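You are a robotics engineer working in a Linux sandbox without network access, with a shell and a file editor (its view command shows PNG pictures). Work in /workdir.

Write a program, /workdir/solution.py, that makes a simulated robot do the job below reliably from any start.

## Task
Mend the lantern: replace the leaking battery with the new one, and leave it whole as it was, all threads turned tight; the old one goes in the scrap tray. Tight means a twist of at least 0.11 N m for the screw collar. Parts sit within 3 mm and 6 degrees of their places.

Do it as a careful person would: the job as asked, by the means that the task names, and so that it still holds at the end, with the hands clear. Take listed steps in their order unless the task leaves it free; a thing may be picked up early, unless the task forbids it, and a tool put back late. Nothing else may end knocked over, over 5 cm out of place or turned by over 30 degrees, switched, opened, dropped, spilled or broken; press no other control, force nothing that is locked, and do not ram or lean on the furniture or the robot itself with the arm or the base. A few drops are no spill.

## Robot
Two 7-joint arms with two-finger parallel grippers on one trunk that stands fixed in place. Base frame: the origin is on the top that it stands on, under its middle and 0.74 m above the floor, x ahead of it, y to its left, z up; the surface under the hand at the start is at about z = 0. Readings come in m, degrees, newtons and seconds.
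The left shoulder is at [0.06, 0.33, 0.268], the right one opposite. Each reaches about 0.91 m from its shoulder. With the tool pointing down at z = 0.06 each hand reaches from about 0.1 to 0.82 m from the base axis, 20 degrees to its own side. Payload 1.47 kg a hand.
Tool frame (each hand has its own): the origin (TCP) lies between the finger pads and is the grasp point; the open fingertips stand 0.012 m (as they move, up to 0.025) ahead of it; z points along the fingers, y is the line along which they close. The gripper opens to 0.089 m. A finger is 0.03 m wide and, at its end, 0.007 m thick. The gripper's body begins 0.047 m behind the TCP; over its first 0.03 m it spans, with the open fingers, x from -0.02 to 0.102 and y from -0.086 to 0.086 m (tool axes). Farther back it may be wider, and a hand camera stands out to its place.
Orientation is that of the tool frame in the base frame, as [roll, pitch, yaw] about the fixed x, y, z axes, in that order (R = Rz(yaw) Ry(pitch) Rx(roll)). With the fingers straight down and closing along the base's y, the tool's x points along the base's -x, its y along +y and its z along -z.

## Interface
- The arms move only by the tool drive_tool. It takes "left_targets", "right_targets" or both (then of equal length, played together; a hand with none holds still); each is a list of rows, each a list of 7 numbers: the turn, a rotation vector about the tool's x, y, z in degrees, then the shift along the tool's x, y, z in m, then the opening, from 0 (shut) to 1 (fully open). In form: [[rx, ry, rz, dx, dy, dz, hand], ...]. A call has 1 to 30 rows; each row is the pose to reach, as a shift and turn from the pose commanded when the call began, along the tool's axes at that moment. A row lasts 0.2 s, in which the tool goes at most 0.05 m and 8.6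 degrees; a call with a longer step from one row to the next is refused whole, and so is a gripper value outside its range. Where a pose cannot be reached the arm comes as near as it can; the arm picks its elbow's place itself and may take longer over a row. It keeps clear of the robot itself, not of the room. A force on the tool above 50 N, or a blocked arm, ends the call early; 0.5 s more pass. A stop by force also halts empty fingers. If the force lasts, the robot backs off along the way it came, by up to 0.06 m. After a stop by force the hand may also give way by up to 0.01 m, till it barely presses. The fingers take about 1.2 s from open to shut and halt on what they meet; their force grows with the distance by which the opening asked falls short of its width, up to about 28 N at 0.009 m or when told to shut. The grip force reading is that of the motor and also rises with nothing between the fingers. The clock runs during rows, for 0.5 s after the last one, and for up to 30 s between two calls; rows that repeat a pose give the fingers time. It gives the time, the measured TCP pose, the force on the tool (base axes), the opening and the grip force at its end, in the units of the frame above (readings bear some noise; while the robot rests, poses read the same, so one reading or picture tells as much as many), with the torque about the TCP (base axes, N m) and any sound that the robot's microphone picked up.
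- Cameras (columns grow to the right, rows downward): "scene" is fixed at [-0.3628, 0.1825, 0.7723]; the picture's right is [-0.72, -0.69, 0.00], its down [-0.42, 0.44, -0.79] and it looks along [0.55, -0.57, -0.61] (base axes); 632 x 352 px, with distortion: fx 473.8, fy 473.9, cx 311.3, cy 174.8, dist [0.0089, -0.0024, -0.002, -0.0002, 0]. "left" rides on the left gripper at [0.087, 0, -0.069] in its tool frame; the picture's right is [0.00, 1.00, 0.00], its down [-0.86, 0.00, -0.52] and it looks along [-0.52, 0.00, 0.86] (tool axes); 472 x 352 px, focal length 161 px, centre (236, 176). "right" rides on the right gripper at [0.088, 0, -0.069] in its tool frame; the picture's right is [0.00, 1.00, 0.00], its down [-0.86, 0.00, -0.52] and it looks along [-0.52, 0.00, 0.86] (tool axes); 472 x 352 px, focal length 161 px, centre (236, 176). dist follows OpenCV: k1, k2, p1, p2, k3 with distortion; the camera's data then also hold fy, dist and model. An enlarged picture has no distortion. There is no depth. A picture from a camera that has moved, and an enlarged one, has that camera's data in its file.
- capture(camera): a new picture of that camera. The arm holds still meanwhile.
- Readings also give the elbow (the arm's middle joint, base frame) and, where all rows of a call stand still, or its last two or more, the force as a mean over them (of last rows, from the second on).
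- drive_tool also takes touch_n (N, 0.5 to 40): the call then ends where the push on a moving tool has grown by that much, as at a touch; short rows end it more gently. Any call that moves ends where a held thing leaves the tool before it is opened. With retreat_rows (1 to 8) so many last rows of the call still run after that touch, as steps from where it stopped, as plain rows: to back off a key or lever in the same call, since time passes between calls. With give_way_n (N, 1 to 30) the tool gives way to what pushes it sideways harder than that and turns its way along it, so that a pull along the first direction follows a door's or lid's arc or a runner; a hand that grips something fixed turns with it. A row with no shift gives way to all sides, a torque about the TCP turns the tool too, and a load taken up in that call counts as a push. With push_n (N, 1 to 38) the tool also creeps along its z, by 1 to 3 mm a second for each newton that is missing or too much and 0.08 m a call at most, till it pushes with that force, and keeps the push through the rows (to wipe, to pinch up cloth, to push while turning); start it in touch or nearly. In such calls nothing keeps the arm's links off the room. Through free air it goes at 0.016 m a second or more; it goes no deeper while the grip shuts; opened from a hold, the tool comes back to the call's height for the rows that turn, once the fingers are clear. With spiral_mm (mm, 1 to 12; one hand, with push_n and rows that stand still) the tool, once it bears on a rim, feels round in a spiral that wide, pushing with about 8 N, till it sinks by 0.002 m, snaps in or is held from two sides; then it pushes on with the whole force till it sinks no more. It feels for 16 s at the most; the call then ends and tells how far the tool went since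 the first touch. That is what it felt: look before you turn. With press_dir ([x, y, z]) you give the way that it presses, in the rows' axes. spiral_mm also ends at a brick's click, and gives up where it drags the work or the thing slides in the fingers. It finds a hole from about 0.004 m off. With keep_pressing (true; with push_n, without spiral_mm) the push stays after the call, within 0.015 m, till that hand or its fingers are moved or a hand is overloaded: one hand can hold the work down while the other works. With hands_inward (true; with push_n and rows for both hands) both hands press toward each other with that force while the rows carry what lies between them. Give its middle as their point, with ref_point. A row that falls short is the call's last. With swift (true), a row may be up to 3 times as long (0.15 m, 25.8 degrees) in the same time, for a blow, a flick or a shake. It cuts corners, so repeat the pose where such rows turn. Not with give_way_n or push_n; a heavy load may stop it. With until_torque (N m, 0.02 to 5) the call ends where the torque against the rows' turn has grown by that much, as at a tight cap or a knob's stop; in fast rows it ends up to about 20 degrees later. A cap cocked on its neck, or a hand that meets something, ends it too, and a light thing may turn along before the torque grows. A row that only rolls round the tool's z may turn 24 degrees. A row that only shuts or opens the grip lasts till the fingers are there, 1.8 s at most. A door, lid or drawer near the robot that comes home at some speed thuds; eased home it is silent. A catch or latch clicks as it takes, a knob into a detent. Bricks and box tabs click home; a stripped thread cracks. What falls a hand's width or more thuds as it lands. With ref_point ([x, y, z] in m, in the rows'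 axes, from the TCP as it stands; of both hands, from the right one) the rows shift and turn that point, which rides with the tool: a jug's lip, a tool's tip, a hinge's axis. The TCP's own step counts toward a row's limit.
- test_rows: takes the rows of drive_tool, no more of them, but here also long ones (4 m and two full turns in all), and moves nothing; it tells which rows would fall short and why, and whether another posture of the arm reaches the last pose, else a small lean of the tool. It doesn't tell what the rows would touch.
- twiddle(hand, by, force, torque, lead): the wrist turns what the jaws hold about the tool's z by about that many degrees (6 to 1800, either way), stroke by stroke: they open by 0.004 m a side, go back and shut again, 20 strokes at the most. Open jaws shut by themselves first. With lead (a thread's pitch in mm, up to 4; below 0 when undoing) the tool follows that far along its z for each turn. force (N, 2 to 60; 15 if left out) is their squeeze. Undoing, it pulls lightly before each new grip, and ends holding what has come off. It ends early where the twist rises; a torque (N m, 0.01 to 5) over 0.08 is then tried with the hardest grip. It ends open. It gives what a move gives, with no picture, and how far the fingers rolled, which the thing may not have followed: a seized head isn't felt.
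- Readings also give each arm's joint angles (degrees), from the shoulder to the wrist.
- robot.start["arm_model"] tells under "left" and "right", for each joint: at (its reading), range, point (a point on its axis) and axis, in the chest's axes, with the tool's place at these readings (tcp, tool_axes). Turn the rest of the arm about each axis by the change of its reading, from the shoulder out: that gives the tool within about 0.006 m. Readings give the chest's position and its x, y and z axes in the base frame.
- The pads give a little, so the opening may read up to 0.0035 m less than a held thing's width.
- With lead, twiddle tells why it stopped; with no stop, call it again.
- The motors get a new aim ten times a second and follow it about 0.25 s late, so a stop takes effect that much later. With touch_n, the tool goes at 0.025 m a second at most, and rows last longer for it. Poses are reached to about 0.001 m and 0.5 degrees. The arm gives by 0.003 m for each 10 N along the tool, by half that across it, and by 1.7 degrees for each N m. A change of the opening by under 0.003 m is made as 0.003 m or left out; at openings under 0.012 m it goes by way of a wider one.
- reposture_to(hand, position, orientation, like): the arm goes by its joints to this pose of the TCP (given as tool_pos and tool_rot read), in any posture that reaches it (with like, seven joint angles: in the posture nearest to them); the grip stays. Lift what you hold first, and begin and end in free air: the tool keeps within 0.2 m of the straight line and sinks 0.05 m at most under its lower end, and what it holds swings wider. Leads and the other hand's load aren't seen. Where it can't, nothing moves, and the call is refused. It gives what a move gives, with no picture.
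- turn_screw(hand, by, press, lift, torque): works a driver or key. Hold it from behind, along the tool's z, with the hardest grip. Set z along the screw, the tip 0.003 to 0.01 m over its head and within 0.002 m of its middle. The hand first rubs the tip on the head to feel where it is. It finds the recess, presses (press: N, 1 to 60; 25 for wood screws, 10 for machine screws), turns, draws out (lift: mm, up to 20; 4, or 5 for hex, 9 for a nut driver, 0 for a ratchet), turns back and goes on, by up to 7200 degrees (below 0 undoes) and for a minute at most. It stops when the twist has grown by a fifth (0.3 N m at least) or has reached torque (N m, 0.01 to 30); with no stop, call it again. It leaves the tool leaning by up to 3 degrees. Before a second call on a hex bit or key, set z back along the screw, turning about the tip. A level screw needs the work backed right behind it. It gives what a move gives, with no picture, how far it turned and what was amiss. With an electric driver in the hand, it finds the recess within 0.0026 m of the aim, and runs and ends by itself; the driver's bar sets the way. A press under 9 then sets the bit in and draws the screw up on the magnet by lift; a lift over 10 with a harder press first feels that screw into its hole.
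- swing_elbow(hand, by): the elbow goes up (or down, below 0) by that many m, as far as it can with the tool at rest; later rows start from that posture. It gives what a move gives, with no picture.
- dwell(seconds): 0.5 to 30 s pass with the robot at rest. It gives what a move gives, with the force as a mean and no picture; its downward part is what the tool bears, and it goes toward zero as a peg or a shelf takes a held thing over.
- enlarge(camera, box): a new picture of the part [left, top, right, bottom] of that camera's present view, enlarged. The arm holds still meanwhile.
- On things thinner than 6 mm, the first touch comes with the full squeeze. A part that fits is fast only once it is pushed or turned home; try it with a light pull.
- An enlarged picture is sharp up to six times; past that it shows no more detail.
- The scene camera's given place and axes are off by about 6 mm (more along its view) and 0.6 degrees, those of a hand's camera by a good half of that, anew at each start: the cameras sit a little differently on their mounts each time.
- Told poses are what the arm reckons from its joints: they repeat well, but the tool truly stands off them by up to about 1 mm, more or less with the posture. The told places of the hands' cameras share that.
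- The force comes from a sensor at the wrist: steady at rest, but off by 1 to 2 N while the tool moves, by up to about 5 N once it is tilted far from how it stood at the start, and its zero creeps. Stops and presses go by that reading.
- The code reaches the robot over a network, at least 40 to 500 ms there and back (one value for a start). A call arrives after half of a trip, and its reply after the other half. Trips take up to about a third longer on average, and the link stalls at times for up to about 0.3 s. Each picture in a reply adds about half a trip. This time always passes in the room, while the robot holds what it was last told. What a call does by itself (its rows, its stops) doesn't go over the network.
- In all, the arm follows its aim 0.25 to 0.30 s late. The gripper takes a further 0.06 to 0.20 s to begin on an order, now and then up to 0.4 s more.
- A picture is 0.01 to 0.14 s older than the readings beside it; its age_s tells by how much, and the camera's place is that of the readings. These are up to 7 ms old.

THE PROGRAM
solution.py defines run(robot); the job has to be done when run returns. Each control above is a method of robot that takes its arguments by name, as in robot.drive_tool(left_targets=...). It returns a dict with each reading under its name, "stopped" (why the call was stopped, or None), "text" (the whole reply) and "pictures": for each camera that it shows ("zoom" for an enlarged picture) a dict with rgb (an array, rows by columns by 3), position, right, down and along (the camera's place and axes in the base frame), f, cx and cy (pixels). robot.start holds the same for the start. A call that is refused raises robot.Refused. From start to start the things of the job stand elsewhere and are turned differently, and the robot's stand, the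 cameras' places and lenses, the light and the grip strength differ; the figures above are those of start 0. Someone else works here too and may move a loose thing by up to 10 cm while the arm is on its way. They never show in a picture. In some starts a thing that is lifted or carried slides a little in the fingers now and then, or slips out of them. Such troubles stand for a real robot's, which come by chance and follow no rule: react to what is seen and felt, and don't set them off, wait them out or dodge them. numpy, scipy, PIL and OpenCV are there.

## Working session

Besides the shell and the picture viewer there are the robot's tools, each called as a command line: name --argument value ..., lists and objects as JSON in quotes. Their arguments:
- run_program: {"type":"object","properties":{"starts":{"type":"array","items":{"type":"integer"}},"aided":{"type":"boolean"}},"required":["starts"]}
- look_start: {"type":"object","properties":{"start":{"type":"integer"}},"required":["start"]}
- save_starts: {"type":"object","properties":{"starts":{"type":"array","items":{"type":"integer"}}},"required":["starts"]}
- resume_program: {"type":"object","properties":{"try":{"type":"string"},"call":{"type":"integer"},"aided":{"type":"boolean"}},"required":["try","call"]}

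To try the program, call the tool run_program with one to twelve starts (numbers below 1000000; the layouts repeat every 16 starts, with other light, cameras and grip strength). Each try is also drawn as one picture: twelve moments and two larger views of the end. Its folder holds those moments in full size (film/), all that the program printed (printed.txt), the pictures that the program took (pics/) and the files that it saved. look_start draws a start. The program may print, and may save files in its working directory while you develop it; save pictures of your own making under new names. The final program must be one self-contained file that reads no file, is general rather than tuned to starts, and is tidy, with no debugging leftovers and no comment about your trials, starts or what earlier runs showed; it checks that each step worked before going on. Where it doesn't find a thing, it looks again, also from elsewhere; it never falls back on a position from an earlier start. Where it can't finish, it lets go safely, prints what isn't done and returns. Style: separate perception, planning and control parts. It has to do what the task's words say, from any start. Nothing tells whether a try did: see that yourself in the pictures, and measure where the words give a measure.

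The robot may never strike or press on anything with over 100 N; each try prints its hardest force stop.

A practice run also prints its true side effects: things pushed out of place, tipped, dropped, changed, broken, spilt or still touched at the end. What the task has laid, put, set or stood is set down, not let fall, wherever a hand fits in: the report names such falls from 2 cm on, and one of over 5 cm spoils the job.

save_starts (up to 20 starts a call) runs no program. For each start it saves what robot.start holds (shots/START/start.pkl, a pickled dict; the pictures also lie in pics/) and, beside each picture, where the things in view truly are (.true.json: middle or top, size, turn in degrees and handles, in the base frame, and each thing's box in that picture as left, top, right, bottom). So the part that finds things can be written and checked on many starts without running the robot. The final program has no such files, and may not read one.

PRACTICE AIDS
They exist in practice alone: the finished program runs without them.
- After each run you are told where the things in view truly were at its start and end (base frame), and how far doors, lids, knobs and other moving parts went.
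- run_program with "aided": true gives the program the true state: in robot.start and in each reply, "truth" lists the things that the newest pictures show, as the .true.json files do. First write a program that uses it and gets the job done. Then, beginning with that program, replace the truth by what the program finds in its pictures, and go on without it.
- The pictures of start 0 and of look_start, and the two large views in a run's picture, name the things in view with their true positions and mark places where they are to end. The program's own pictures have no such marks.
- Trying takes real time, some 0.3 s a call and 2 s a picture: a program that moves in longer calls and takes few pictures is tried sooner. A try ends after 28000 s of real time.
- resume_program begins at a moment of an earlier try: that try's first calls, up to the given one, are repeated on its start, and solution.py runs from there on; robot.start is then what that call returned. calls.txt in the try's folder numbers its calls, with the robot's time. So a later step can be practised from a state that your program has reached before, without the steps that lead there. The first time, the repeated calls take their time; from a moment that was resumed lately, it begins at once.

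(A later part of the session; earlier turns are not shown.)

```bash
cd /workdir && cat src/10_edges.py src/12_survey.py src/14_camera.py
```

```text
# ---------------------------------------------------------------------------
# Perception
# ---------------------------------------------------------------------------

ENOUGH_EDGES, PLENTY_OF_EDGES = 0.45, 0.8


@dataclass(eq=False)
class Body:
    """A shape somewhere: the middle of its foot, and its axes (z runs along it)."""

    shape: Shape
    pos: np.ndarray
    rot: np.ndarray = field(default_factory=lambda: np.eye(3))

    def moved(self, twist, pivot):
        """The body after a shift twist[:3] and a turn twist[3:] about the pivot."""
        turn = Rotation.from_rotvec(twist[3:]).as_matrix()
        return Body(self.shape, pivot + turn @ (self.pos - pivot) + twist[:3], turn @ self.rot)

    def hull(self, margin):
        """Points all round the body."""
        rings = [(radius + margin) * level(np.arange(0.0, 360.0, 30.0)) + height * UP
                 for radius, height in self.shape.outline]
        return np.vstack(rings) @ self.rot.T + self.pos

    @property
    def middle(self):
        return self.pos + self.shape.top / 2 * self.rot[:, 2]

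    def contains(self, points):
        local = (points - self.pos) @ self.rot
        return np.hypot(local[..., 0], local[..., 1]) < self.shape.radius_at(local[..., 2]) - 0.0003

    def hides(self, points, eye):
        way = points[:, None] + np.arange(0.001, 0.16, 0.0015)[:, None] * unit(eye - points)[:, None]
        return self.contains(way).any(axis=1)

    def edges(self, eye):
        """Points and tangents of the rings and of the silhouette, as seen from the eye."""
        eye = (eye - self.pos) @ self.rot
        facing, points, tangents = heading_of(eye), [], []
        for radius, height in self.shape.rings:
            around = facing + np.linspace(0, 360, int(12 + radius / 0.0006), endpoint=False)
            points.append(radius * level(around) + height * UP)
            tangents.append(level(around + 90))
        for (radius, height), (out, rise) in zip(self.shape.outline, np.diff(self.shape.outline, axis=0)):
            cosine = (radius + out * (eye[2] - height) / max(rise, 1e-9)) / np.hypot(*eye[:2])
            if rise > 0.004 and abs(cosine) < 1:
                for side in level(facing + np.degrees(np.arccos(cosine)) * np.array([-1, 1])):
                    shares = np.linspace(0, 1, int(3 + rise / 0.003))[1:-1, None]
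                    points.append((radius + shares * out) * side + (height + shares * rise) * UP)
                    tangents.append(np.tile(unit(out * side + rise * UP), (len(shares), 1)))
        return np.vstack(points) @ self.rot.T + self.pos, np.vstack(tangents) @ self.rot.T


@dataclass(eq=False)
class View:
    """A picture with its camera; `clear` marks where the gripper is not in the way."""

    rgb: np.ndarray
    eye: np.ndarray
    axes: np.ndarray
    focal: float
    centre: np.ndarray
    clear: np.ndarray = None

    def adjusted(self, error):
        """The view with its camera shifted and turned along its own axes."""
        return replace(self, eye=self.eye + self.axes @ error[:3],
                       axes=self.axes @ Rotation.from_rotvec(error[3:]).as_matrix())

    def project(self, points):
        local = (points - self.eye) @ self.axes
        return self.centre + self.focal * local[..., :2] / np.maximum(local[..., 2:], 1e-3)

    def rays(self, pixels):
        local = np.concatenate([(pixels - self.centre) / self.focal, np.ones_like(pixels[..., :1])], -1)
        return local @ self.axes.T

    def shows(self, pixels):
        return sample(self.clear, pixels) > 0.99


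def sample(image, pixels):
    """The image's values at pixel places of any shape; zero outside it."""
    flat = np.clip(pixels, -9, 9999).reshape(-1, 2).astype(np.float32)
    rows = np.resize(flat, (len(flat) // 1000 + 1, 1000, 2))
    values = cv2.remap(np.asarray(image, np.float32), rows, None, cv2.INTER_LINEAR)
    return values.reshape(-1, *image.shape[2:])[:len(flat)].reshape(pixels.shape[:-1] + image.shape[2:])


def contrast(view, pixels, normals, blur):
    """How clearly an edge with these normals runs through the pixels, from 0 to 1."""
    image = cv2.GaussianBlur(view.rgb.astype(np.float32), (0, 0), blur)
    down, right = np.gradient(image, axis=(0, 1))
    gain = blur / (image.mean() + 10.0)
    right, down = gain * sample(right, pixels), gain * sample(down, pixels)
    across = np.sum((right * normals[..., :1] + down * normals[..., 1:]) ** 2, axis=-1)
    along = np.sum((right * normals[..., 1:] - down * normals[..., :1]) ** 2, axis=-1)
    strength = np.sqrt(np.maximum(across - 2 * along, 0.0))
    return strength / (strength + 0.08)


def visible_edges(view, bodies, others):
    """The bodies' edge points that the view shows, and their normals in the picture."""
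    points, tangents = map(np.vstack, zip(*[body.edges(view.eye) for body in bodies]))
    pixels = view.project(points)
    seen = view.shows(pixels) & ~np.any([body.hides(points, view.eye) for body in bodies + others], axis=0)
    normals = unit(view.project(points + 1e-4 * tangents) - pixels)[:, ::-1] * [1, -1]
    return points[seen], normals[seen]


def nearest_edges(view, points, normals, reach):
    """For each point the clearest edge within reach (m): its pixel, its contrast, and px per m."""
    pixels, scale = view.project(points), view.focal / ((points - view.eye) @ view.axes[:, 2])
    steps = np.linspace(-1, 1, 41)
    line = pixels[:, None] + (np.maximum(reach * scale, 2.0)[:, None] * steps)[..., None] * normals[:, None]
    profile = ndimage.gaussian_filter1d(contrast(view, line, normals[:, None], 1.0), 2.0, mode="nearest")
    peaks = (profile > np.roll(profile, 1, 1)) & (profile > np.roll(profile, -1, 1)) & (np.abs(steps) < 1)
    best = np.argmax(profile * peaks * (1 - 0.5 * steps ** 2), axis=1)
    each = np.arange(len(points))
    return line[each, best], (profile * peaks)[each, best], scale


def search(view, bodies, others, ways, reach):
    """The shift along two ways that lays the bodies' edges best onto the picture's, and its score."""
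    points, normals = visible_edges(view, bodies, others)
    steps = np.arange(-reach, reach + 1e-6, 0.001)
    shifts = np.stack(np.meshgrid(steps, steps), -1).reshape(-1, 2) @ ways
    blur = np.clip(0.0006 * view.focal / np.linalg.norm(bodies[0].pos - view.eye), 1.0, 3.0)
    pixels = view.project(points + shifts[:, None])
    scores = np.sum(contrast(view, pixels, normals, blur) * view.shows(pixels), axis=1)
    return shifts[np.argmax(scores)], scores.max()


def fit(views, bodies, freedoms, others=(), camera=False):
    """Move the bodies as one, by the twists in `freedoms`, onto the edges in the views.

    Gives the bodies, the share of their edges that was found, and (with `camera`)
    the error of the camera's place and axes that fits best.
    """
    error, free = np.zeros(6), len(freedoms)
    doubt = np.repeat([0.004, 0.006], 3)
    for reach in (0.006, 0.004) * camera + (0.0025, 0.0015, 0.001, 0.001):
        matches, pivot = [], bodies[0].pos
        for view in views:
            points, normals = visible_edges(view.adjusted(error), bodies, list(others))
            matches.append((view, points, normals, *nearest_edges(view.adjusted(error), points, normals, reach)))
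        weights = np.concatenate([match[4] for match in matches])
        if len(weights) < 30:
            return bodies, 0.0, error

        def misses(values):
            twist, shift = values[:free] @ freedoms, values[free:] if camera else error
            turn, parts = Rotation.from_rotvec(twist[3:]).as_matrix(), []
            for view, points, normals, found, _, scale in matches:
                pixels = view.adjusted(shift).project((points - pivot) @ turn.T + pivot + twist[:3])
                parts.append(np.sum((pixels - found) * normals, axis=1) / scale)
            return np.concatenate(parts)

        def costs(values):
            robust = np.arcsinh(misses(values) / (0.15 * reach))
            return np.concatenate([weights * robust, values[free:] / doubt[:len(values) - free]])

        values = least_squares(costs, np.concatenate([np.zeros(free), error[:6 * camera]]),
                               x_scale=1e-3, max_nfev=12).x
        bodies = [body.moved(values[:free] @ freedoms, pivot) for body in bodies]
        error = values[free:] if camera else error
    return bodies, np.mean((weights > 0.2) & (np.abs(misses(values)) < 0.0006)), error


def gripper_boxes(opening):
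    """Boxes (x, y and z spans in the tool frame) that cover the gripper's body, fingers and links."""
    inner, tip = opening / 2 - 0.001, fingertip_lead(opening) + 0.002
    boxes = [((-0.03, 0.04), (-0.06, 0.06), (-0.075, -0.06))]
    for side in (-1, 1):
        boxes.append(((-0.017, 0.017), (side * inner, side * (inner + 0.012)), (tip, -0.03)))
        boxes.append(((-0.017, 0.019), (side * inner, side * (inner + 0.035)), (tip - 0.04, -0.05)))
        boxes.append(((-0.017, 0.022), (side * 0.005, side * 0.086), (-0.04, -0.06)))
    return boxes


def gripper_mask(view, tool_pos, tool_rot, opening):
    """Where the view is not covered by the gripper."""
    clear = np.ones(view.rgb.shape[:2], np.uint8)
    for box in gripper_boxes(opening):
        corners = np.stack(np.meshgrid(*box), -1).reshape(-1, 3) @ tool_rot.T + tool_pos
        cv2.fillConvexPoly(clear, cv2.convexHull(view.project(corners).astype(np.int32)), 0)
    return cv2.erode(clear, np.ones((3, 3)), borderValue=0)


def pixel_grid(view):
    rows, columns = view.rgb.shape[:2]
    return np.stack(np.meshgrid(np.arange(columns), np.arange(rows)), -1).astype(float)


def stereo_points(one, other):
    """Points of patterned surfaces, from two views a small sideways step apart."""
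    if (other.eye - one.eye) @ one.axes[:, 0] < 0:
        one, other = other, one
    right = unit(other.eye - one.eye)
    down = unit(np.cross(one.axes[:, 2], right))
    rays = replace(one, axes=np.stack([right, down, np.cross(right, down)], 1)).rays(pixel_grid(one))
    places = [view.project(view.eye + rays) for view in (one, other)]
    greys = [sample(view.rgb.mean(axis=2) * view.clear, at) for view, at in zip((one, other), places)]
    matcher = cv2.StereoSGBM_create(0, 64, 5, P1=200, P2=1600, uniquenessRatio=20, disp12MaxDiff=1,
                                    speckleWindowSize=100, speckleRange=1)
    padded = [np.pad(grey, ((0, 0), (64, 0))).astype(np.uint8) for grey in greys]
    disparity = matcher.compute(*padded)[:, 64:] / 16.0
    back = pixel_grid(one) - disparity[..., None] * [1, 0]
    left, matched = greys[0], sample(greys[1], back)
    slopes = [cv2.Sobel(grey, cv2.CV_32F, 1, 0) / 8 for grey in (left, matched)]
    power = [cv2.blur(product, (7, 7)) for product in (slopes[0] ** 2, slopes[1] ** 2, slopes[0] * slopes[1])]
    good = (disparity > 2) & (power[0] > 16) & (power[2] > 0.85 * np.sqrt(np.abs(power[0] * power[1])))
    good &= np.abs(slopes[0]) > 4
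    good &= ndimage.binary_erosion(one.shows(places[0]) & (sample(other.shows(places[1]), back) > 0.99), iterations=5)
    depth = one.focal * np.linalg.norm(other.eye - one.eye) / disparity[good]
    return one.eye + rays[good] * depth[:, None]


def tall_points(pairs):
    """Points that stand up from the table, where enough of them agree."""
    points = np.vstack([stereo_points(*pair) for pair in pairs])
    points = points[(points[:, 2] > 0.05) & (points[:, 2] < 0.45) & (np.abs(points[:, :2]).max(axis=1) < 1.2)]
    cells = np.unique(np.round(points / 0.008), axis=0) * 0.008
    return cells[cKDTree(cells).query_ball_point(cells, 0.03, return_length=True) >= 12]


HUES = {"red": (2, 11, 0.22), "brown": (33, 13, 0.24), "green": (140, 30, 0.09), "blue": (222, 17, 0.12)}
GRID_STEP = 0.004


def table_grid(middle, reach):
    steps = np.arange(-reach, reach + 1e-6, GRID_STEP)
    return np.stack(np.meshgrid(middle[0] + steps, middle[1] + steps, 0.0, indexing="ij"), -1)[:, :, 0]


def table_tint(views, places):
    """The colour cast of the camera and the light, taking the table at these places as grey."""
    colours = np.vstack([sample(view.rgb, view.project(places))[view.shows(view.project(places))] for view in views])
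    return np.median((colours + 1) / (colours.mean(axis=1, keepdims=True) + 1), axis=0)


def colour_mask(view, tint, colour):
    """The pixels of one of the HUES, or those that are "plain": grey, and without any edge."""
    image = cv2.GaussianBlur((view.rgb / tint).astype(np.float32), (0, 0), 0.7)
    hue, saturation, value = np.moveaxis(cv2.cvtColor(image, cv2.COLOR_RGB2HSV), -1, 0)
    if colour == "plain":
        slope = np.hypot(*np.gradient(np.log(value + 10)))
        return (saturation < 0.12) & (slope < 0.045) & (value > 0.3 * np.median(value))
    middle, spread, least = HUES[colour]
    return (np.abs(wrapped(hue - middle)) < spread) & (saturation > least)


def from_above(views, tint, colour, places):
    """For each place, how many views show the colour there, and how many show the place."""
    hits, seen = np.zeros((2, *places.shape[:-1]))
    for view in views:
        pixels = view.project(places)
        hits += view.shows(pixels) * sample(colour_mask(view, tint, colour), pixels)
        seen += view.shows(pixels)
    return hits, seen


def likely_places(views, tint, part, grid):
    """Where the views agree best with a thing's signs: a few places, the best first."""
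    votes = np.ones(grid.shape[:2])
    steps = np.arange(-25, 26) * GRID_STEP
    for colour, present, inner, outer, height in part.signs:
        radii = np.hypot(steps, steps[:, None]) * 1000
        ring = ((radii >= inner) & (radii <= outer)).astype(float)
        hits, seen = (cv2.filter2D(count, -1, ring / ring.sum())
                      for count in from_above(views, tint, colour, grid + height / 1000 * UP))
        share = np.clip(hits / np.maximum(seen, 0.25 * len(views)), 0, 1)
        votes *= share if present else (1 - share) ** 2
    places = []
    while votes.max() > part.least_vote and len(places) < 3:
        near = np.linalg.norm(grid - grid.reshape(-1, 3)[np.argmax(votes)], axis=-1) < 0.04
        places.append(grid[near & (votes > 0.9 * votes.max())].mean(axis=0))
        votes[near] = 0
    return places


def bare_table(views, tint, grid, around):
    """For each place of the grid, how far the bare table that joins `around` reaches from it."""
    hits, seen = from_above(views, tint, "plain", grid)
    bare = (hits >= 1.5) & (hits > 0.6 * seen)
    pieces, _ = ndimage.label(ndimage.binary_opening(bare, iterations=2))
    nearby = pieces[(np.linalg.norm(grid - around, axis=-1) < 0.12) & (pieces > 0)]
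    return ndimage.distance_transform_edt(np.pad(np.isin(pieces, nearby), 1))[1:-1, 1:-1] * GRID_STEP


def told_view(picture):
    axes = np.stack([picture[name] for name in ("right", "down", "along")], axis=1)
    return View(picture["rgb"], np.array(picture["position"]), axes, picture["f"],
                np.array([picture["cx"], picture["cy"]]) - 0.5, np.ones(picture["rgb"].shape[:2]))


def likely_side(start):
    """The side of the robot on which the scene camera sees more of the lantern's green."""
    view = told_view(start["pictures"]["scene"])
    grid = table_grid([0.15, 0.0], 0.66)
    grid = grid[np.abs(grid[..., 0] - 0.15) < 0.3]
    hits, _ = from_above([view], table_tint([view], grid), "green", grid + 0.06 * UP)
    return "left" if hits @ np.sign(grid[:, 1]) > 0 else "right"


class Camera:
    """The camera on a hand. Its place is reckoned from the hand's, by way of its mount."""

    def __init__(self, robot, hand):
        self.robot, self.hand = robot, hand
        told = told_view(robot.start["pictures"][hand.side])
        self.mount = replace(told, eye=(told.eye - hand.pos) @ hand.rot, axes=hand.rot.T @ told.axes)

    def placed(self, view):
        hand = self.hand
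        view = replace(view, eye=hand.pos + hand.rot @ self.mount.eye, axes=hand.rot @ self.mount.axes)
        return replace(view, clear=gripper_mask(view, hand.pos, hand.rot, hand.opening))

    def wide(self):
        self.hand.rest()
        reply = self.robot.capture(camera=self.hand.side)
        return self.placed(told_view(reply["pictures"][self.hand.side]))

    def close(self, bodies, margin=0.012):
        """An enlarged view of the bodies."""
        self.hand.rest()
        pixels = self.placed(self.mount).project(np.vstack([body.hull(margin) for body in bodies]))
        box = np.clip([pixels.min(axis=0), pixels.max(axis=0)], 0, self.mount.rgb.shape[1::-1]).astype(int)
        if np.min(box[1] - box[0]) < 24:
            return self.wide()
        reply = self.robot.enlarge(camera=self.hand.side, box=box.ravel().tolist())
        return self.placed(told_view(reply["pictures"]["zoom"]))


def without(view, bodies):
    """The view with these bodies masked out."""
    clear = view.clear.copy()
    for body in bodies:
        cv2.fillConvexPoly(clear, cv2.convexHull(view.project(body.hull(0.003)).astype(np.int32)), 0)
    return replace(view, clear=clear)


def fit_standing(view, bodies, others):
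    """The place of bodies that stand together, and the share of their edges that the view shows there."""
    shift, _ = search(view, bodies, others, np.eye(3)[:2], 0.012)
    bodies, found, _ = fit([view], [replace(body, pos=body.pos + shift) for body in bodies], np.eye(6)[:2], others)
    return bodies[0].pos, found


def colouring(view, tint, body, colour, low, high):
    """The share of a colour on the near side of a body, between two of its heights."""
    facing = heading_of((view.eye - body.pos) @ body.rot)
    skin = [body.shape.radius_at(height) * level(facing + np.linspace(-50, 50, 9)) + height * UP
            for height in np.linspace(low, high, 9)]
    return sample(colour_mask(view, tint, colour), view.project(np.vstack(skin) @ body.rot.T + body.pos)).mean()


def bears_sign(view, tint, part, place):
    """Whether the view shows the first of a part's signs, for the part standing at a place."""
    colour, _, inner, outer, height = part.signs[0]
    ring = place + ((inner + outer) / 2 * level(np.arange(0.0, 360.0, 10.0)) + height * UP) / 1000
    return from_above([view], tint, colour, ring)[0].mean() > 0.2


def lying_cell(place, heading):
    """A battery on its side with its middle over a place, and its top toward the heading."""
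    along = level(heading)
    return Body(CELL, place + CELL.radius * UP - CELL.top / 2 * along, np.stack([np.cross(UP, along), UP, along], 1))


def fit_lying(view, tint, part, place, others):
    """A battery that lies near a place; None if it is not there. Its red band tells which end is its top."""
    headings, fits = np.arange(0.0, 180.0, 6.0), []
    shifts, scores = zip(*[search(view, [lying_cell(place, heading)], others, np.eye(3)[:2], 0.018)
                           for heading in headings])
    for best in np.argsort(scores)[-4:]:
        cells = [lying_cell(place + shifts[best], headings[best] + turn) for turn in (0, 180)]
        cell = max(cells, key=lambda cell: colouring(view, tint, cell, "red", 0.048, 0.056))
        fits.append(fit([view], [cell], np.eye(6)[[0, 1, 5]], others))
    (cell,), found, _ = max(fits, key=lambda result: result[1])
    painted = colouring(view, tint, cell, CELL_COLOURS[part], 0.004, 0.04) > 0.2
    return cell if painted and found > part.least_edges else None


def fit_held(view, body, tool_pos, tool_rot):
    """A body in the fingers, which may have slid or swung there; None if it is not there."""
    x, y, z = tool_rot.T
    swing = np.concatenate([np.zeros(3), y])
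    freedoms = np.vstack([np.hstack([[x, y, z], np.zeros((3, 3))]), swing])
    (best,), most, _ = fit([view], [body], freedoms)
    for angle in np.radians([0, -6, 6, -13, 13, -22, 22]):
        if most > PLENTY_OF_EDGES:
            break
        guess = body.moved(angle * swing, tool_pos + 0.015 * z)
        guess.pos = guess.pos + search(view, [guess], [], np.array([x, z]), 0.012)[0]
        (guess,), found, _ = fit([view], [guess], freedoms)
        if found > most + 0.08:
            best, most = guess, found
    return best if most > ENOUGH_EDGES else None
```

```bash
cd /workdir && cat src/21_scene.py src/22_plan.py src/30_control.py
```

```text
class Scene:
    """What is known of the things: the places of the loose ones, and the state of the lantern."""

    def __init__(self):
        self.places = {}
        self.stack = [OLD, LAMP, TOP]  # the parts in the lantern, from the bottom up
        self.spins = {}                # how far each part is turned from how it sat in the lantern
        self.lying = {}                # the bodies of batteries that lie on their side
        self.missing = []              # things that have to be looked for
        self.undone = 0.0              # how far the collar is turned from tight
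        self.collar = "tight"          # or "turning", or "free"
        self.misfit = False            # the top has to come off and go on again
        self.inspected = False

    def place(self, part):
        return self.places[BASE] + part.seat * UP if part in self.stack else self.places[part]

    def whole(self, part):
        """The thing that stands on the table and has the part in it."""
        return BASE if part in self.stack else part

    def group(self, part, place=None):
        """The bodies that stand together with the part, here or at another place."""
        part = self.whole(part)
        place = self.places[part] if place is None else place
        if part is not BASE:
            return [Body(part.shape, place)]
        shapes = {TOP: top_shape(-20 + 1000 * THREAD_PITCH * np.clip(self.undone, 0, THREAD_TURN) / 360)}
        return [Body(BASE.shape, place)] + [Body(shapes.get(each, each.shape), place + each.seat * UP)
                                            for each in self.stack]

    def bodies(self, but=None):
        """All bodies, but those that stand together with this part."""
        return [body for part in self.places if part is not self.whole(but) for body in self.group(part)]

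    def bodies_without(self, part):
        """All bodies once the part has been taken up."""
        return [body for body in self.bodies() if np.any(body.pos != self.place(part))]

    def remove(self, part):
        self.places.pop(part, None)
        self.stack = [each for each in self.stack if each is not part]

    def miss(self, part):
        if self.whole(part) not in self.missing:
            self.missing.append(self.whole(part))

    def scrapped(self):
        return OLD in self.places and np.linalg.norm(self.places[OLD] - self.places[TRAY]) < 0.048

    def goal(self, part):
        """Where a part goes next: into the BASE, into the TRAY, or (None) aside on the table."""
        stack = [each for each in self.stack if each is not part] + [part]
        return TRAY if part is OLD else BASE if stack == MENDED[:len(stack)] else None

    def next_part(self):
        """The part that has to be moved next; None once the lantern is built up."""
        if self.stack != MENDED[:len(self.stack)] or self.misfit:
            return self.stack[-1]
        if not self.scrapped():
            return OLD
        return next((part for part in MENDED if part not in self.stack), None)

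    def not_done(self):
        wants = [("the leaking battery is not in the scrap tray", TRAY in self.places and self.scrapped())]
        wants += [(f"the {part.name} is not in the lantern", part in self.stack) for part in MENDED]
        wants += [("the collar is not tight", self.collar == "tight")]
        return [text for text, met in wants if not met]



CLEARANCE = 0.008
LOW_THINGS = 0.04   # whatever lies about on the table may be this high
UNSEEN_BEHIND = -0.225


def gripper_balls(opening):
    """Balls (x, y, z, radius in the tool frame) that cover the gripper, fingertips first."""
    half, tip = opening / 2, fingertip_lead(opening)
    pairs = [(half + 0.003, tip - 0.012, 0.014), (half + 0.01, tip - 0.04, 0.017),
             (half / 2 + 0.04, -0.05, 0.024), (0.025, -0.097, 0.04)]
    balls = [(0.0, side * y, z, radius) for y, z, radius in pairs for side in (-1, 1)]
    return np.array(balls + [(0.055, 0.0, -0.085, 0.018), (0.09, 0.0, -0.08, 0.022)])


def gripper_points(opening):
    """Points that fill the gripper and its camera, in the tool frame."""
    boxes = gripper_boxes(opening) + [((0.04, 0.11), (-0.025, 0.025), (-0.055, -0.1))]
    return np.vstack([np.stack(combinations(*[np.linspace(*span, 6) for span in box]), axis=1) for box in boxes])


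def grip_pose(part, place, heading, tilt):
    """The tool's pose(s) for pinching an upright part as low down as is allowed."""
    rot, tilt = tool_axes(heading, tilt), np.asarray(tilt)[..., None]
    across = -0.008 * np.clip(tilt / 20.0, -1.0, 1.0)
    rise = (FINGER_WIDTH / 2 - np.abs(across)) * np.abs(np.sin(np.radians(tilt)))
    tip = place + (part.lowest + rise) * UP
    return tip - across * rot[..., 0] - fingertip_lead(part.width) * rot[..., 2], rot


def collar_pose(place, heading, tilt, back=0.0):
    """The tool's pose(s) for pinching the collar from the side."""
    rot = tool_axes(heading, tilt)
    return place + COLLAR_GRIP_HEIGHT * UP - (0.012 + back) * rot[..., 2], rot


def approach_opening(part):
    return min(FULL_OPENING, part.width + 0.024)


def apart(bodies, place):
    """The bodies that do not stand at this place."""
    return [body for body in bodies if np.linalg.norm((body.pos - place)[:2]) > 0.025 and body.shape is not TRAY.shape]


def combinations(*choices):
    return [values.ravel().astype(float) for values in np.meshgrid(*choices)]


@dataclass
class Transfer:
    """How to move a part. Its bearings are the tool's headings, from straight out from the arm."""

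    tilt: float
    first_bearing: float
    last_bearing: float
    height: float       # of the part's foot on the way
    hover: float        # of the tool above its grip, before it takes the part
    joints: np.ndarray  # at that hover


@dataclass
class Pinch:
    """A grip on a lying battery: across it, or (at a turn of 90 either way) by its two ends."""

    turn: float   # of the tool's heading from the battery's
    along: float  # from the battery's foot
    tilt: float
    roll: float   # of the tool about the battery
    depth: float  # of the fingertips beyond the battery's axis

    @property
    def width(self):
        return CELL.rings[-1, 1] if abs(self.turn) == 90 else NEW.width

    @property
    def raising(self):
        """Whether the hand can stand the battery on its foot from this grip."""
        return self.turn == 0 and self.tilt < -15 and self.along > 0.04

    def pose(self, cell):
        axis = cell.rot[:, 2]
        roll = Rotation.from_rotvec(self.roll * axis, degrees=True).as_matrix()
        rot = roll @ tool_axes(heading_of(axis) + self.turn, self.tilt)
        return cell.pos + self.along * axis - self.depth * roll @ UP - fingertip_lead(self.width) * rot[:, 2], rot


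PINCHES = [Pinch(*values) for values in (
    *product((0, 180), (0.014, 0.03, 0.044), (-25, -17, 0, 17, 30), (-14, 0, 14), (0.004, 0.008)),
    *product((-90, 90), (0.03,), (0,), np.arange(-48, 49, 12), (0.006,)))]


@dataclass
class Sweep:
    """How to work the collar: the tool's headings run through middle +- half."""

    tilt: float
    middle: float
    half: float
    joints: np.ndarray  # at the middle heading, drawn back by BACK

    BACK = 0.09


class Planner:
    """Finds postures and ways that one arm can take and that keep clear of the room."""

    def __init__(self, arm, other_arm):
        self.arm = arm
        self.posts = [(arm.foot, 0.072, 0.3), (other_arm.foot, 0.12, 1.0), (np.zeros(3), 0.05, 1.0)]
        self.tall = cKDTree(np.empty((0, 3)))

    def note_tall(self, points):
        """Take the points, and all that is under them, as being in the way."""
        points = points[np.linalg.norm((points - self.arm.foot)[:, :2], axis=1) > 0.11]
        columns = np.vstack([points - drop * UP for drop in np.arange(0.0, 0.45, 0.016)])
        self.tall = cKDTree(np.unique(np.round(columns[columns[:, 2] > 0] / 0.008), axis=0) * 0.008)

    def gaps(self, centres, radii, bodies):
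        """How far each ball is from the room and from the bodies."""
        gaps = np.minimum(self.tall.query(centres, distance_upper_bound=0.15)[0], centres[..., 0] - UNSEEN_BEHIND)
        posts = [(body.pos, body.shape.radius, body.pos[2] + body.shape.top) for body in bodies]
        for place, radius, top in self.posts + posts:
            aside = np.linalg.norm((centres - place)[..., :2], axis=-1) - radius
            gaps = np.minimum(gaps, np.hypot(np.maximum(aside, 0), np.maximum(centres[..., 2] - top, 0)))
        return gaps - radii

    def clearance(self, joints, opening, bodies):
        """The least gap of each posture."""
        flat, balls = joints.reshape(-1, 7), gripper_balls(opening)
        tcp, tool, _, _ = self.arm.forward(flat)
        centres, radii = self.arm.links(flat)
        centres = np.concatenate([tcp[:, None] + balls[:, :3] @ tool.transpose(0, 2, 1), centres], axis=1)
        radii = np.concatenate([balls[:, 3], radii])
        above = (centres[..., 2] - radii)[:, 4:].min(axis=1) - LOW_THINGS
        gaps = self.gaps(centres, radii, bodies).min(axis=1)
        return np.where(above < CLEARANCE, np.minimum(above, gaps), gaps).reshape(joints.shape[:-1])

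    def strain(self, joints, opening, bodies):
        """A cost for each posture: it grows near things and joint ends, and is endless at them."""
        gap, slack = self.clearance(joints, opening, bodies), self.arm.slack(joints)
        cost = 3.0 * np.clip(1 - gap / 0.04, 0, 1) ** 2 + 1.5 * np.clip(1 - slack / 12.0, 0, 1) ** 2
        return np.where((gap > CLEARANCE) & (slack > 0), cost, np.inf)

    def trace(self, joints, poses, opening, bodies):
        """The postures as the arms follow the poses, and the worst strain for each arm."""
        track, lost = [], np.zeros(len(joints), bool)
        for pos, rot in poses:
            joints, reached = self.arm.solve(joints, pos, rot, 7)
            track.append(joints)
            lost |= ~reached
        track = np.array(track)
        return track, np.where(lost, np.inf, self.strain(track, opening, bodies).max(axis=0))

    def azimuth(self, place):
        return heading_of(place - self.arm.foot)

    def station(self, azimuth, bearing=0.0, tilt=10.0, radius=0.36, height=0.34):
        """Pose(s) high above the table; angles count toward the arm's own side."""
        azimuth, bearing = self.arm.outward * azimuth, self.arm.outward * bearing
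        pos = self.arm.foot + np.asarray(radius)[..., None] * level(azimuth) + np.multiply.outer(height, UP)
        return pos, tool_axes(azimuth + bearing, tilt)

    def routes(self, start, goal, opening, bodies):
        """Lists of postures that lead to the goal in clear straight lines of the joints, best first."""
        stops, valid = self.arm.posture(*self.station(*combinations(
            [-20, 10, 40, 70, 100], [-110, 0, 110], [-15, 15], [0.26, 0.34], [0.27, 0.37])))
        stops = np.vstack([goal, stops[valid]])
        shares = np.linspace(0, 1, 15)[:, None, None]
        ends = self.clearance(np.array([start, goal]), opening, bodies)
        needed = np.minimum(0.025, np.minimum(ends[0] - 0.003 + 0.06 * shares, ends[1] - 0.003 + 0.06 * (1 - shares)))

        def effort(first, last):
            clear = self.clearance(first + shares * (last - first), opening, bodies) >= needed[..., 0]
            return np.where(clear.all(axis=0), np.linalg.norm((last - first) * [2, 2, 1, 2, 1, 1, 0.4], axis=-1), np.inf)

        there, on = effort(start, stops), effort(stops, goal)
        routes = [(there[0], [goal])] + [(a + b + 30, [stop, goal]) for a, b, stop in zip(there, on, stops)][1:]
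        for first in np.argsort(there)[:4]:
            rest = effort(stops[first], stops) + on
            routes.append((there[first] + rest.min() + 60, [stops[first], stops[np.argmin(rest)], goal]))
        return [route for cost, route in sorted(routes, key=lambda item: item[0]) if np.isfinite(cost)]

    def outlooks(self, place, height, bodies):
        """Postures for looking down at a place from different sides, the easiest first."""
        bearing, tilt, rise = combinations(np.arange(-90, 91, 15), [0, -12, -24, -36], [0.05, 0.09])
        pos, rot = place + np.outer(height + rise, UP), tool_axes(self.azimuth(place) + bearing, tilt)
        joints, valid = self.arm.posture(pos, rot)
        cost = np.where(valid, self.strain(joints, FULL_OPENING, bodies), np.inf) + np.abs(tilt + 10) / 40 + 3 * rise
        chosen = []
        for wish in (0, -70, 70):
            best = np.argmin(cost + np.abs(bearing - wish) / 30)
            if np.isfinite(cost[best]):
                chosen.append(joints[best])
                cost[bearing == bearing[best]] = np.inf
        return chosen

    def arc(self, first, last, first_bearing, last_bearing, shares):
        """Places and headings on the way between two places, going round the arm's foot."""
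        radii = [np.linalg.norm((place - self.arm.foot)[:2]) for place in (first, last)]
        way = []
        for share in shares:
            azimuth = self.azimuth(first) + share * wrapped(self.azimuth(last) - self.azimuth(first))
            place = self.arm.foot + np.interp(share, [0, 1], radii) * level(azimuth)
            way.append((place, azimuth + first_bearing + share * (last_bearing - first_bearing)))
        return way

    def grips(self, part, place, bodies):
        """All grips of a part at a place: their bearings, tilts, postures and costs."""
        bearing, tilt = combinations(np.arange(-150, 151, 15), [0, -8, -16, -24, -32, -42, 15, 30])
        joints, valid = self.arm.posture(*grip_pose(part, place, self.azimuth(place) + bearing, tilt))
        cost = np.where(valid, self.strain(joints, approach_opening(part), apart(bodies, place)), np.inf)
        return bearing, tilt, joints, cost + np.abs(tilt) / 60 + (bearing / 150) ** 2

    def carrying_height(self, part, first, last, bodies):
        """The least height at which a part passes over all that is on its way."""
        places = np.array([place for place, _ in self.arc(first, last, 0, 0, np.linspace(0, 1, 15))])
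        rim = (places[:, None] + part.shape.radius * level(np.arange(0.0, 360.0, 45.0))).reshape(-1, 3)
        rim = rim[np.linalg.norm(rim - self.arm.foot, axis=1) > 0.09]
        for height in np.arange(CELL.top + 0.012, 0.28, 0.005):
            if self.gaps(rim + height * UP, 0.0, bodies).min() > 0.015:
                break
        return height - part.hanging.bottom

    def transfers(self, part, first, last, bodies, turn=None, held=None):
        """Ways to take the part at one place and to set it down at another, best first.

        `turn` is how far the part should turn on the way, if that matters.
        `held` gives bearing, tilt and posture where the part is in the fingers already.
        """
        start_bearing, start_tilt, joints, start_cost = \
            self.grips(part, first, bodies) if held is None else [np.array([value]) for value in (*held, 0.0)]
        end_bearing, end_tilt, _, end_cost = self.grips(part, last, bodies)
        pairs = start_cost[:, None] + end_cost + np.abs(start_bearing[:, None] - end_bearing) / 200
        pairs[start_tilt[:, None] != end_tilt] = np.inf
        if turn is not None:
            turns = self.azimuth(last) + end_bearing - self.azimuth(first) - start_bearing[:, None]
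            pairs += np.minimum(np.abs(wrapped(turns - turn)) / 12, 3.0)
        best = np.argsort(pairs, axis=None)[:min(150, np.isfinite(pairs).sum())]
        if not len(best):
            return []
        a, b = np.unravel_index(best, pairs.shape)
        way = self.arc(first, last, start_bearing[a], end_bearing[b], np.linspace(0, 1, 9))
        height, opening = self.carrying_height(part, first, last, bodies), approach_opening(part)
        hover = part.shape.top - part.lowest + 0.035

        def poses(steps, heights):
            return [grip_pose(part, place + z * UP, heading, start_tilt[a]) for place, heading in steps for z in heights]

        near, far = apart(bodies, first), apart(bodies, last)
        hovering, come = self.trace(joints[a], poses(way[:1], [first[2] + hover * (held is None)]), opening, near)
        lifted, lift = self.trace(joints[a], poses(way[:1], np.linspace(first[2], height, 3)[1:]), part.width, near)
        across, cross = self.trace(lifted[-1], poses(way[1:], [height]), part.width, bodies)
        _, lower = self.trace(across[-1], poses(way[-1:], np.linspace(height, last[2], 4)[1:]), opening, far)
        cost = pairs[a, b] + np.max([lift, cross, lower] + [come] * (held is None), axis=0)
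        return [Transfer(start_tilt[a[k]], start_bearing[a[k]], end_bearing[b[k]], height, hover, hovering[-1, k])
                for k in np.argsort(cost) if np.isfinite(cost[k])]

    def sweeps(self, place, bodies):
        """Ways to work the collar of the lantern at this place, best first."""
        others = apart(bodies, place)
        middle, tilt, swing = combinations(np.arange(-180, 180, 10), [65, 73], [-50, -25, 0, 25, 50])
        joints, valid = self.arm.posture(*collar_pose(place, middle, tilt), swing)
        valid &= np.isfinite(self.strain(joints, FULL_OPENING, others))
        if not valid.any():
            return []
        middle, tilt, joints, found = middle[valid], tilt[valid], joints[valid], []
        out, entering = self.trace(joints, [collar_pose(place, middle, tilt, back)
                                            for back in np.linspace(0, Sweep.BACK, 4)], FULL_OPENING, others)
        for half in (30.0, 22.0, 15.0):
            tracks, costs = zip(*[self.trace(joints, [collar_pose(place, middle + turn, tilt)
                                                      for turn in np.linspace(0, side * (half + 4), 6)],
                                             COLLAR_WIDTH + 0.012, others) for side in (-1, 1)])
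            pace = np.abs(np.diff(tracks, axis=1)).max(axis=(0, 1, 3)) / ((half + 4) / 5)
            cost = np.max([entering, *costs], axis=0) + np.where(pace < 2.2, pace, np.inf) + 45.0 / half
            found += [(cost[k], Sweep(tilt[k], middle[k], half, out[-1, k])) for k in np.flatnonzero(np.isfinite(cost))]
        return [sweep for _, sweep in sorted(found, key=lambda item: item[0])]

    def pinches(self, cell, raising, bodies):
        """Unlike grips on a lying battery, each with a posture above it; those with the most room come first."""
        pinches, swings = zip(*product(PINCHES, (0, -40, 40)))
        pos, rot = map(np.array, zip(*[pinch.pose(cell) for pinch in pinches]))
        joints, valid = self.arm.posture(pos, rot, swings)
        track, strain = self.trace(joints, [(pos + rise * UP, rot) for rise in (0, 0.06, 0.12)], NEW.width, [])
        best = {}
        for k in np.flatnonzero(valid & np.isfinite(strain)):
            pinch = pinches[k]
            points = gripper_points(pinch.width + 0.012) @ rot[k].T + pos[k]
            # A touch does no harm to the base or the tray, and the tray is not as round as its shape.
            cost = sum({BASE.shape: 0.2, TRAY.shape: 0.03}.get(body.shape, 99) * body.contains(points).sum()
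                       for body in bodies)
            cost += strain[k] / 3 + (abs(pinch.tilt) + abs(pinch.roll)) / 40 + 20 * abs(pinch.along - 0.03)
            cost += abs(swings[k]) / 80 - 150 * pinch.depth - 4 * (raising and pinch.raising)
            kind = pinch.turn, pinch.along
            if points[:, 2].min() > cell.pos[2] - CELL.radius - 0.001 and cost < best.get(kind, (20,))[0]:
                best[kind] = cost, pinch, track[-1, k]
        return [(pinch, joints) for _, pinch, joints in sorted(best.values(), key=lambda item: item[0])]

    def perches(self, spots, tilts, bearing, bodies):
        """Spots, and postures that can go straight down to them; early spots and tilts and the bearing are best."""
        rank, choice, turn, swing = combinations(range(len(spots)), range(len(tilts)),
                                                 np.arange(-180, 180, 20), [-40, 0, 40])
        spots, tilt = np.reshape(spots, (-1, 3))[rank.astype(int)], np.array(tilts)[choice.astype(int)]
        pos, rot = spots + 0.035 * UP, tool_axes(self.azimuth(spots) + bearing + turn, tilt)
        joints, valid = self.arm.posture(pos, rot, swing)
        track, strain = self.trace(joints, [(pos + rise * UP, rot) for rise in (0.035, 0.07, 0.11)], NEW.width, bodies)
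        cost = np.where(valid, strain + rank / 5 + choice + np.abs(turn) / 90 + np.abs(swing) / 80, np.inf)
        return [(spots[k], track[-1, k]) for k in np.argsort(cost)[:8] if np.isfinite(cost[k])]

    def parking_spots(self, grid, bare, lantern, bodies):
        """Free places on the table for a part of the lantern, some way apart, best first."""
        spots, bare = grid[bare > 0.034], bare[bare > 0.034]
        radius = np.linalg.norm(spots - self.arm.foot, axis=1)
        gap = self.gaps(spots + 0.03 * UP, 0.03, bodies)
        cost = (np.linalg.norm(spots - lantern, axis=1) / 0.3 + np.clip(0.23 - radius, 0, 1) / 0.05
                + 2 * np.clip(1 - gap / 0.07, 0, 1) ** 2 + np.clip(0.055 - bare, 0, 1) / 0.03)
        cost[(gap < 0.018) | (radius > 0.45)] = np.inf
        chosen = []
        while np.isfinite(cost).any() and len(chosen) < 12:
            chosen.append(spots[np.argmin(cost)])
            cost[np.linalg.norm(spots - chosen[-1], axis=1) < 0.035] = np.inf
        return chosen
# ---------------------------------------------------------------------------
# Control
# ---------------------------------------------------------------------------

class Hand:
    """One arm and its gripper: the last readings, and the pose that it was last told (its aim)."""

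    def __init__(self, robot, side):
        self.robot, self.side = robot, side
        self.read(robot.start)
        self.aim_pos, self.aim_rot, self.aim_opening = self.pos, self.rot, FULL_OPENING

    def read(self, reply):
        def reading(name):
            return np.array(reply[f"{self.side}_{name}"], float)

        self.reply = reply
        self.pos = reading("tool_pos")
        self.rot = Rotation.from_euler("xyz", reading("tool_rot"), degrees=True).as_matrix()
        self.force, self.torque = reading("contact_force"), reading("ft_torque")
        self.opening, self.joints = float(reading("opening")), reading("joint angles")

    @property
    def heading(self):
        return heading_of(self.rot[:, 1]) + 90.0

    def rows(self, poses):
        """The targets for poses (place, axes and, where it changes, the opening)."""
        rows, opening = [], self.aim_opening
        for pos, rot, *change in poses:
            opening = change[0] if change else opening
            turn = Rotation.from_matrix(self.aim_rot.T @ rot).as_rotvec(degrees=True)
            row = [*turn, *self.aim_rot.T @ (pos - self.aim_pos), min(1.0, opening / FULL_OPENING)]
            rows.append([float(value) for value in row])
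        return {f"{self.side}_targets": rows}

    def drive(self, poses, **options):
        """Go through the poses; False if the arm was stopped or fell short."""
        for first in range(0, len(poses), 30):
            batch = poses[first:first + 30]
            targets = self.rows(batch)
            try:
                self.read(self.robot.drive_tool(**targets, **options))
            except self.robot.Refused:
                return False
            self.aim_opening = targets[f"{self.side}_targets"][-1][6] * FULL_OPENING
            if self.reply["stopped"] or "out of reach" in self.reply["text"]:
                self.aim_pos, self.aim_rot = self.pos, self.rot
                return False
            self.aim_pos, self.aim_rot = batch[-1][:2]
        return True

    def can_follow(self, poses):
        try:
            return "fall short" not in self.robot.test_rows(**self.rows(poses))["text"]
        except self.robot.Refused:
            return False

    def move(self, pos, rot=None, step=0.04, **options):
        rot = self.aim_rot if rot is None else rot
        return self.drive(line(self.aim_pos, self.aim_rot, pos, rot, step), **options)

    def trim(self, pos, rot):
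        """Bring the measured pose, not just the aim, onto a nearby pose in free air."""
        for _ in range(3):
            miss = Rotation.from_matrix(rot @ self.rot.T).magnitude()
            if np.linalg.norm(pos - self.pos) < 0.0005 and np.degrees(miss) < 0.5:
                break
            self.aim_pos, self.aim_rot = self.pos, self.rot
            self.move(pos, rot, step=0.01)
        self.aim_pos, self.aim_rot = pos + (self.pos - pos) / 2, rot

    def grip(self, opening):
        self.drive([(self.aim_pos, self.aim_rot, opening)])

    def reposture(self, pos, rot, joints):
        """Go by the joints to a pose; False if that is refused or ends elsewhere."""
        angles = Rotation.from_matrix(rot).as_euler("xyz", degrees=True)
        try:
            self.read(self.robot.reposture_to(hand=self.side, position=pos.tolist(),
                                              orientation=angles.tolist(), like=joints.tolist()))
        except self.robot.Refused:
            return False
        arrived = np.linalg.norm(self.pos - pos) < 0.005
        self.aim_pos, self.aim_rot = (pos, rot) if arrived else (self.pos, self.rot)
        return arrived

    def rest(self):
        self.read(self.robot.dwell(seconds=0.5))

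    def load(self):
        """The downward force on the tool at rest."""
        self.rest()
        return -self.force[2]

    def twist(self, place):
        """The last reading of the twist on the tool, about the upright line through a place."""
        return (self.torque + np.cross(self.pos - place, self.force))[2]

    def holds(self, width):
        return self.aim_opening == 0.0 and abs(self.opening - width) < 0.004
```

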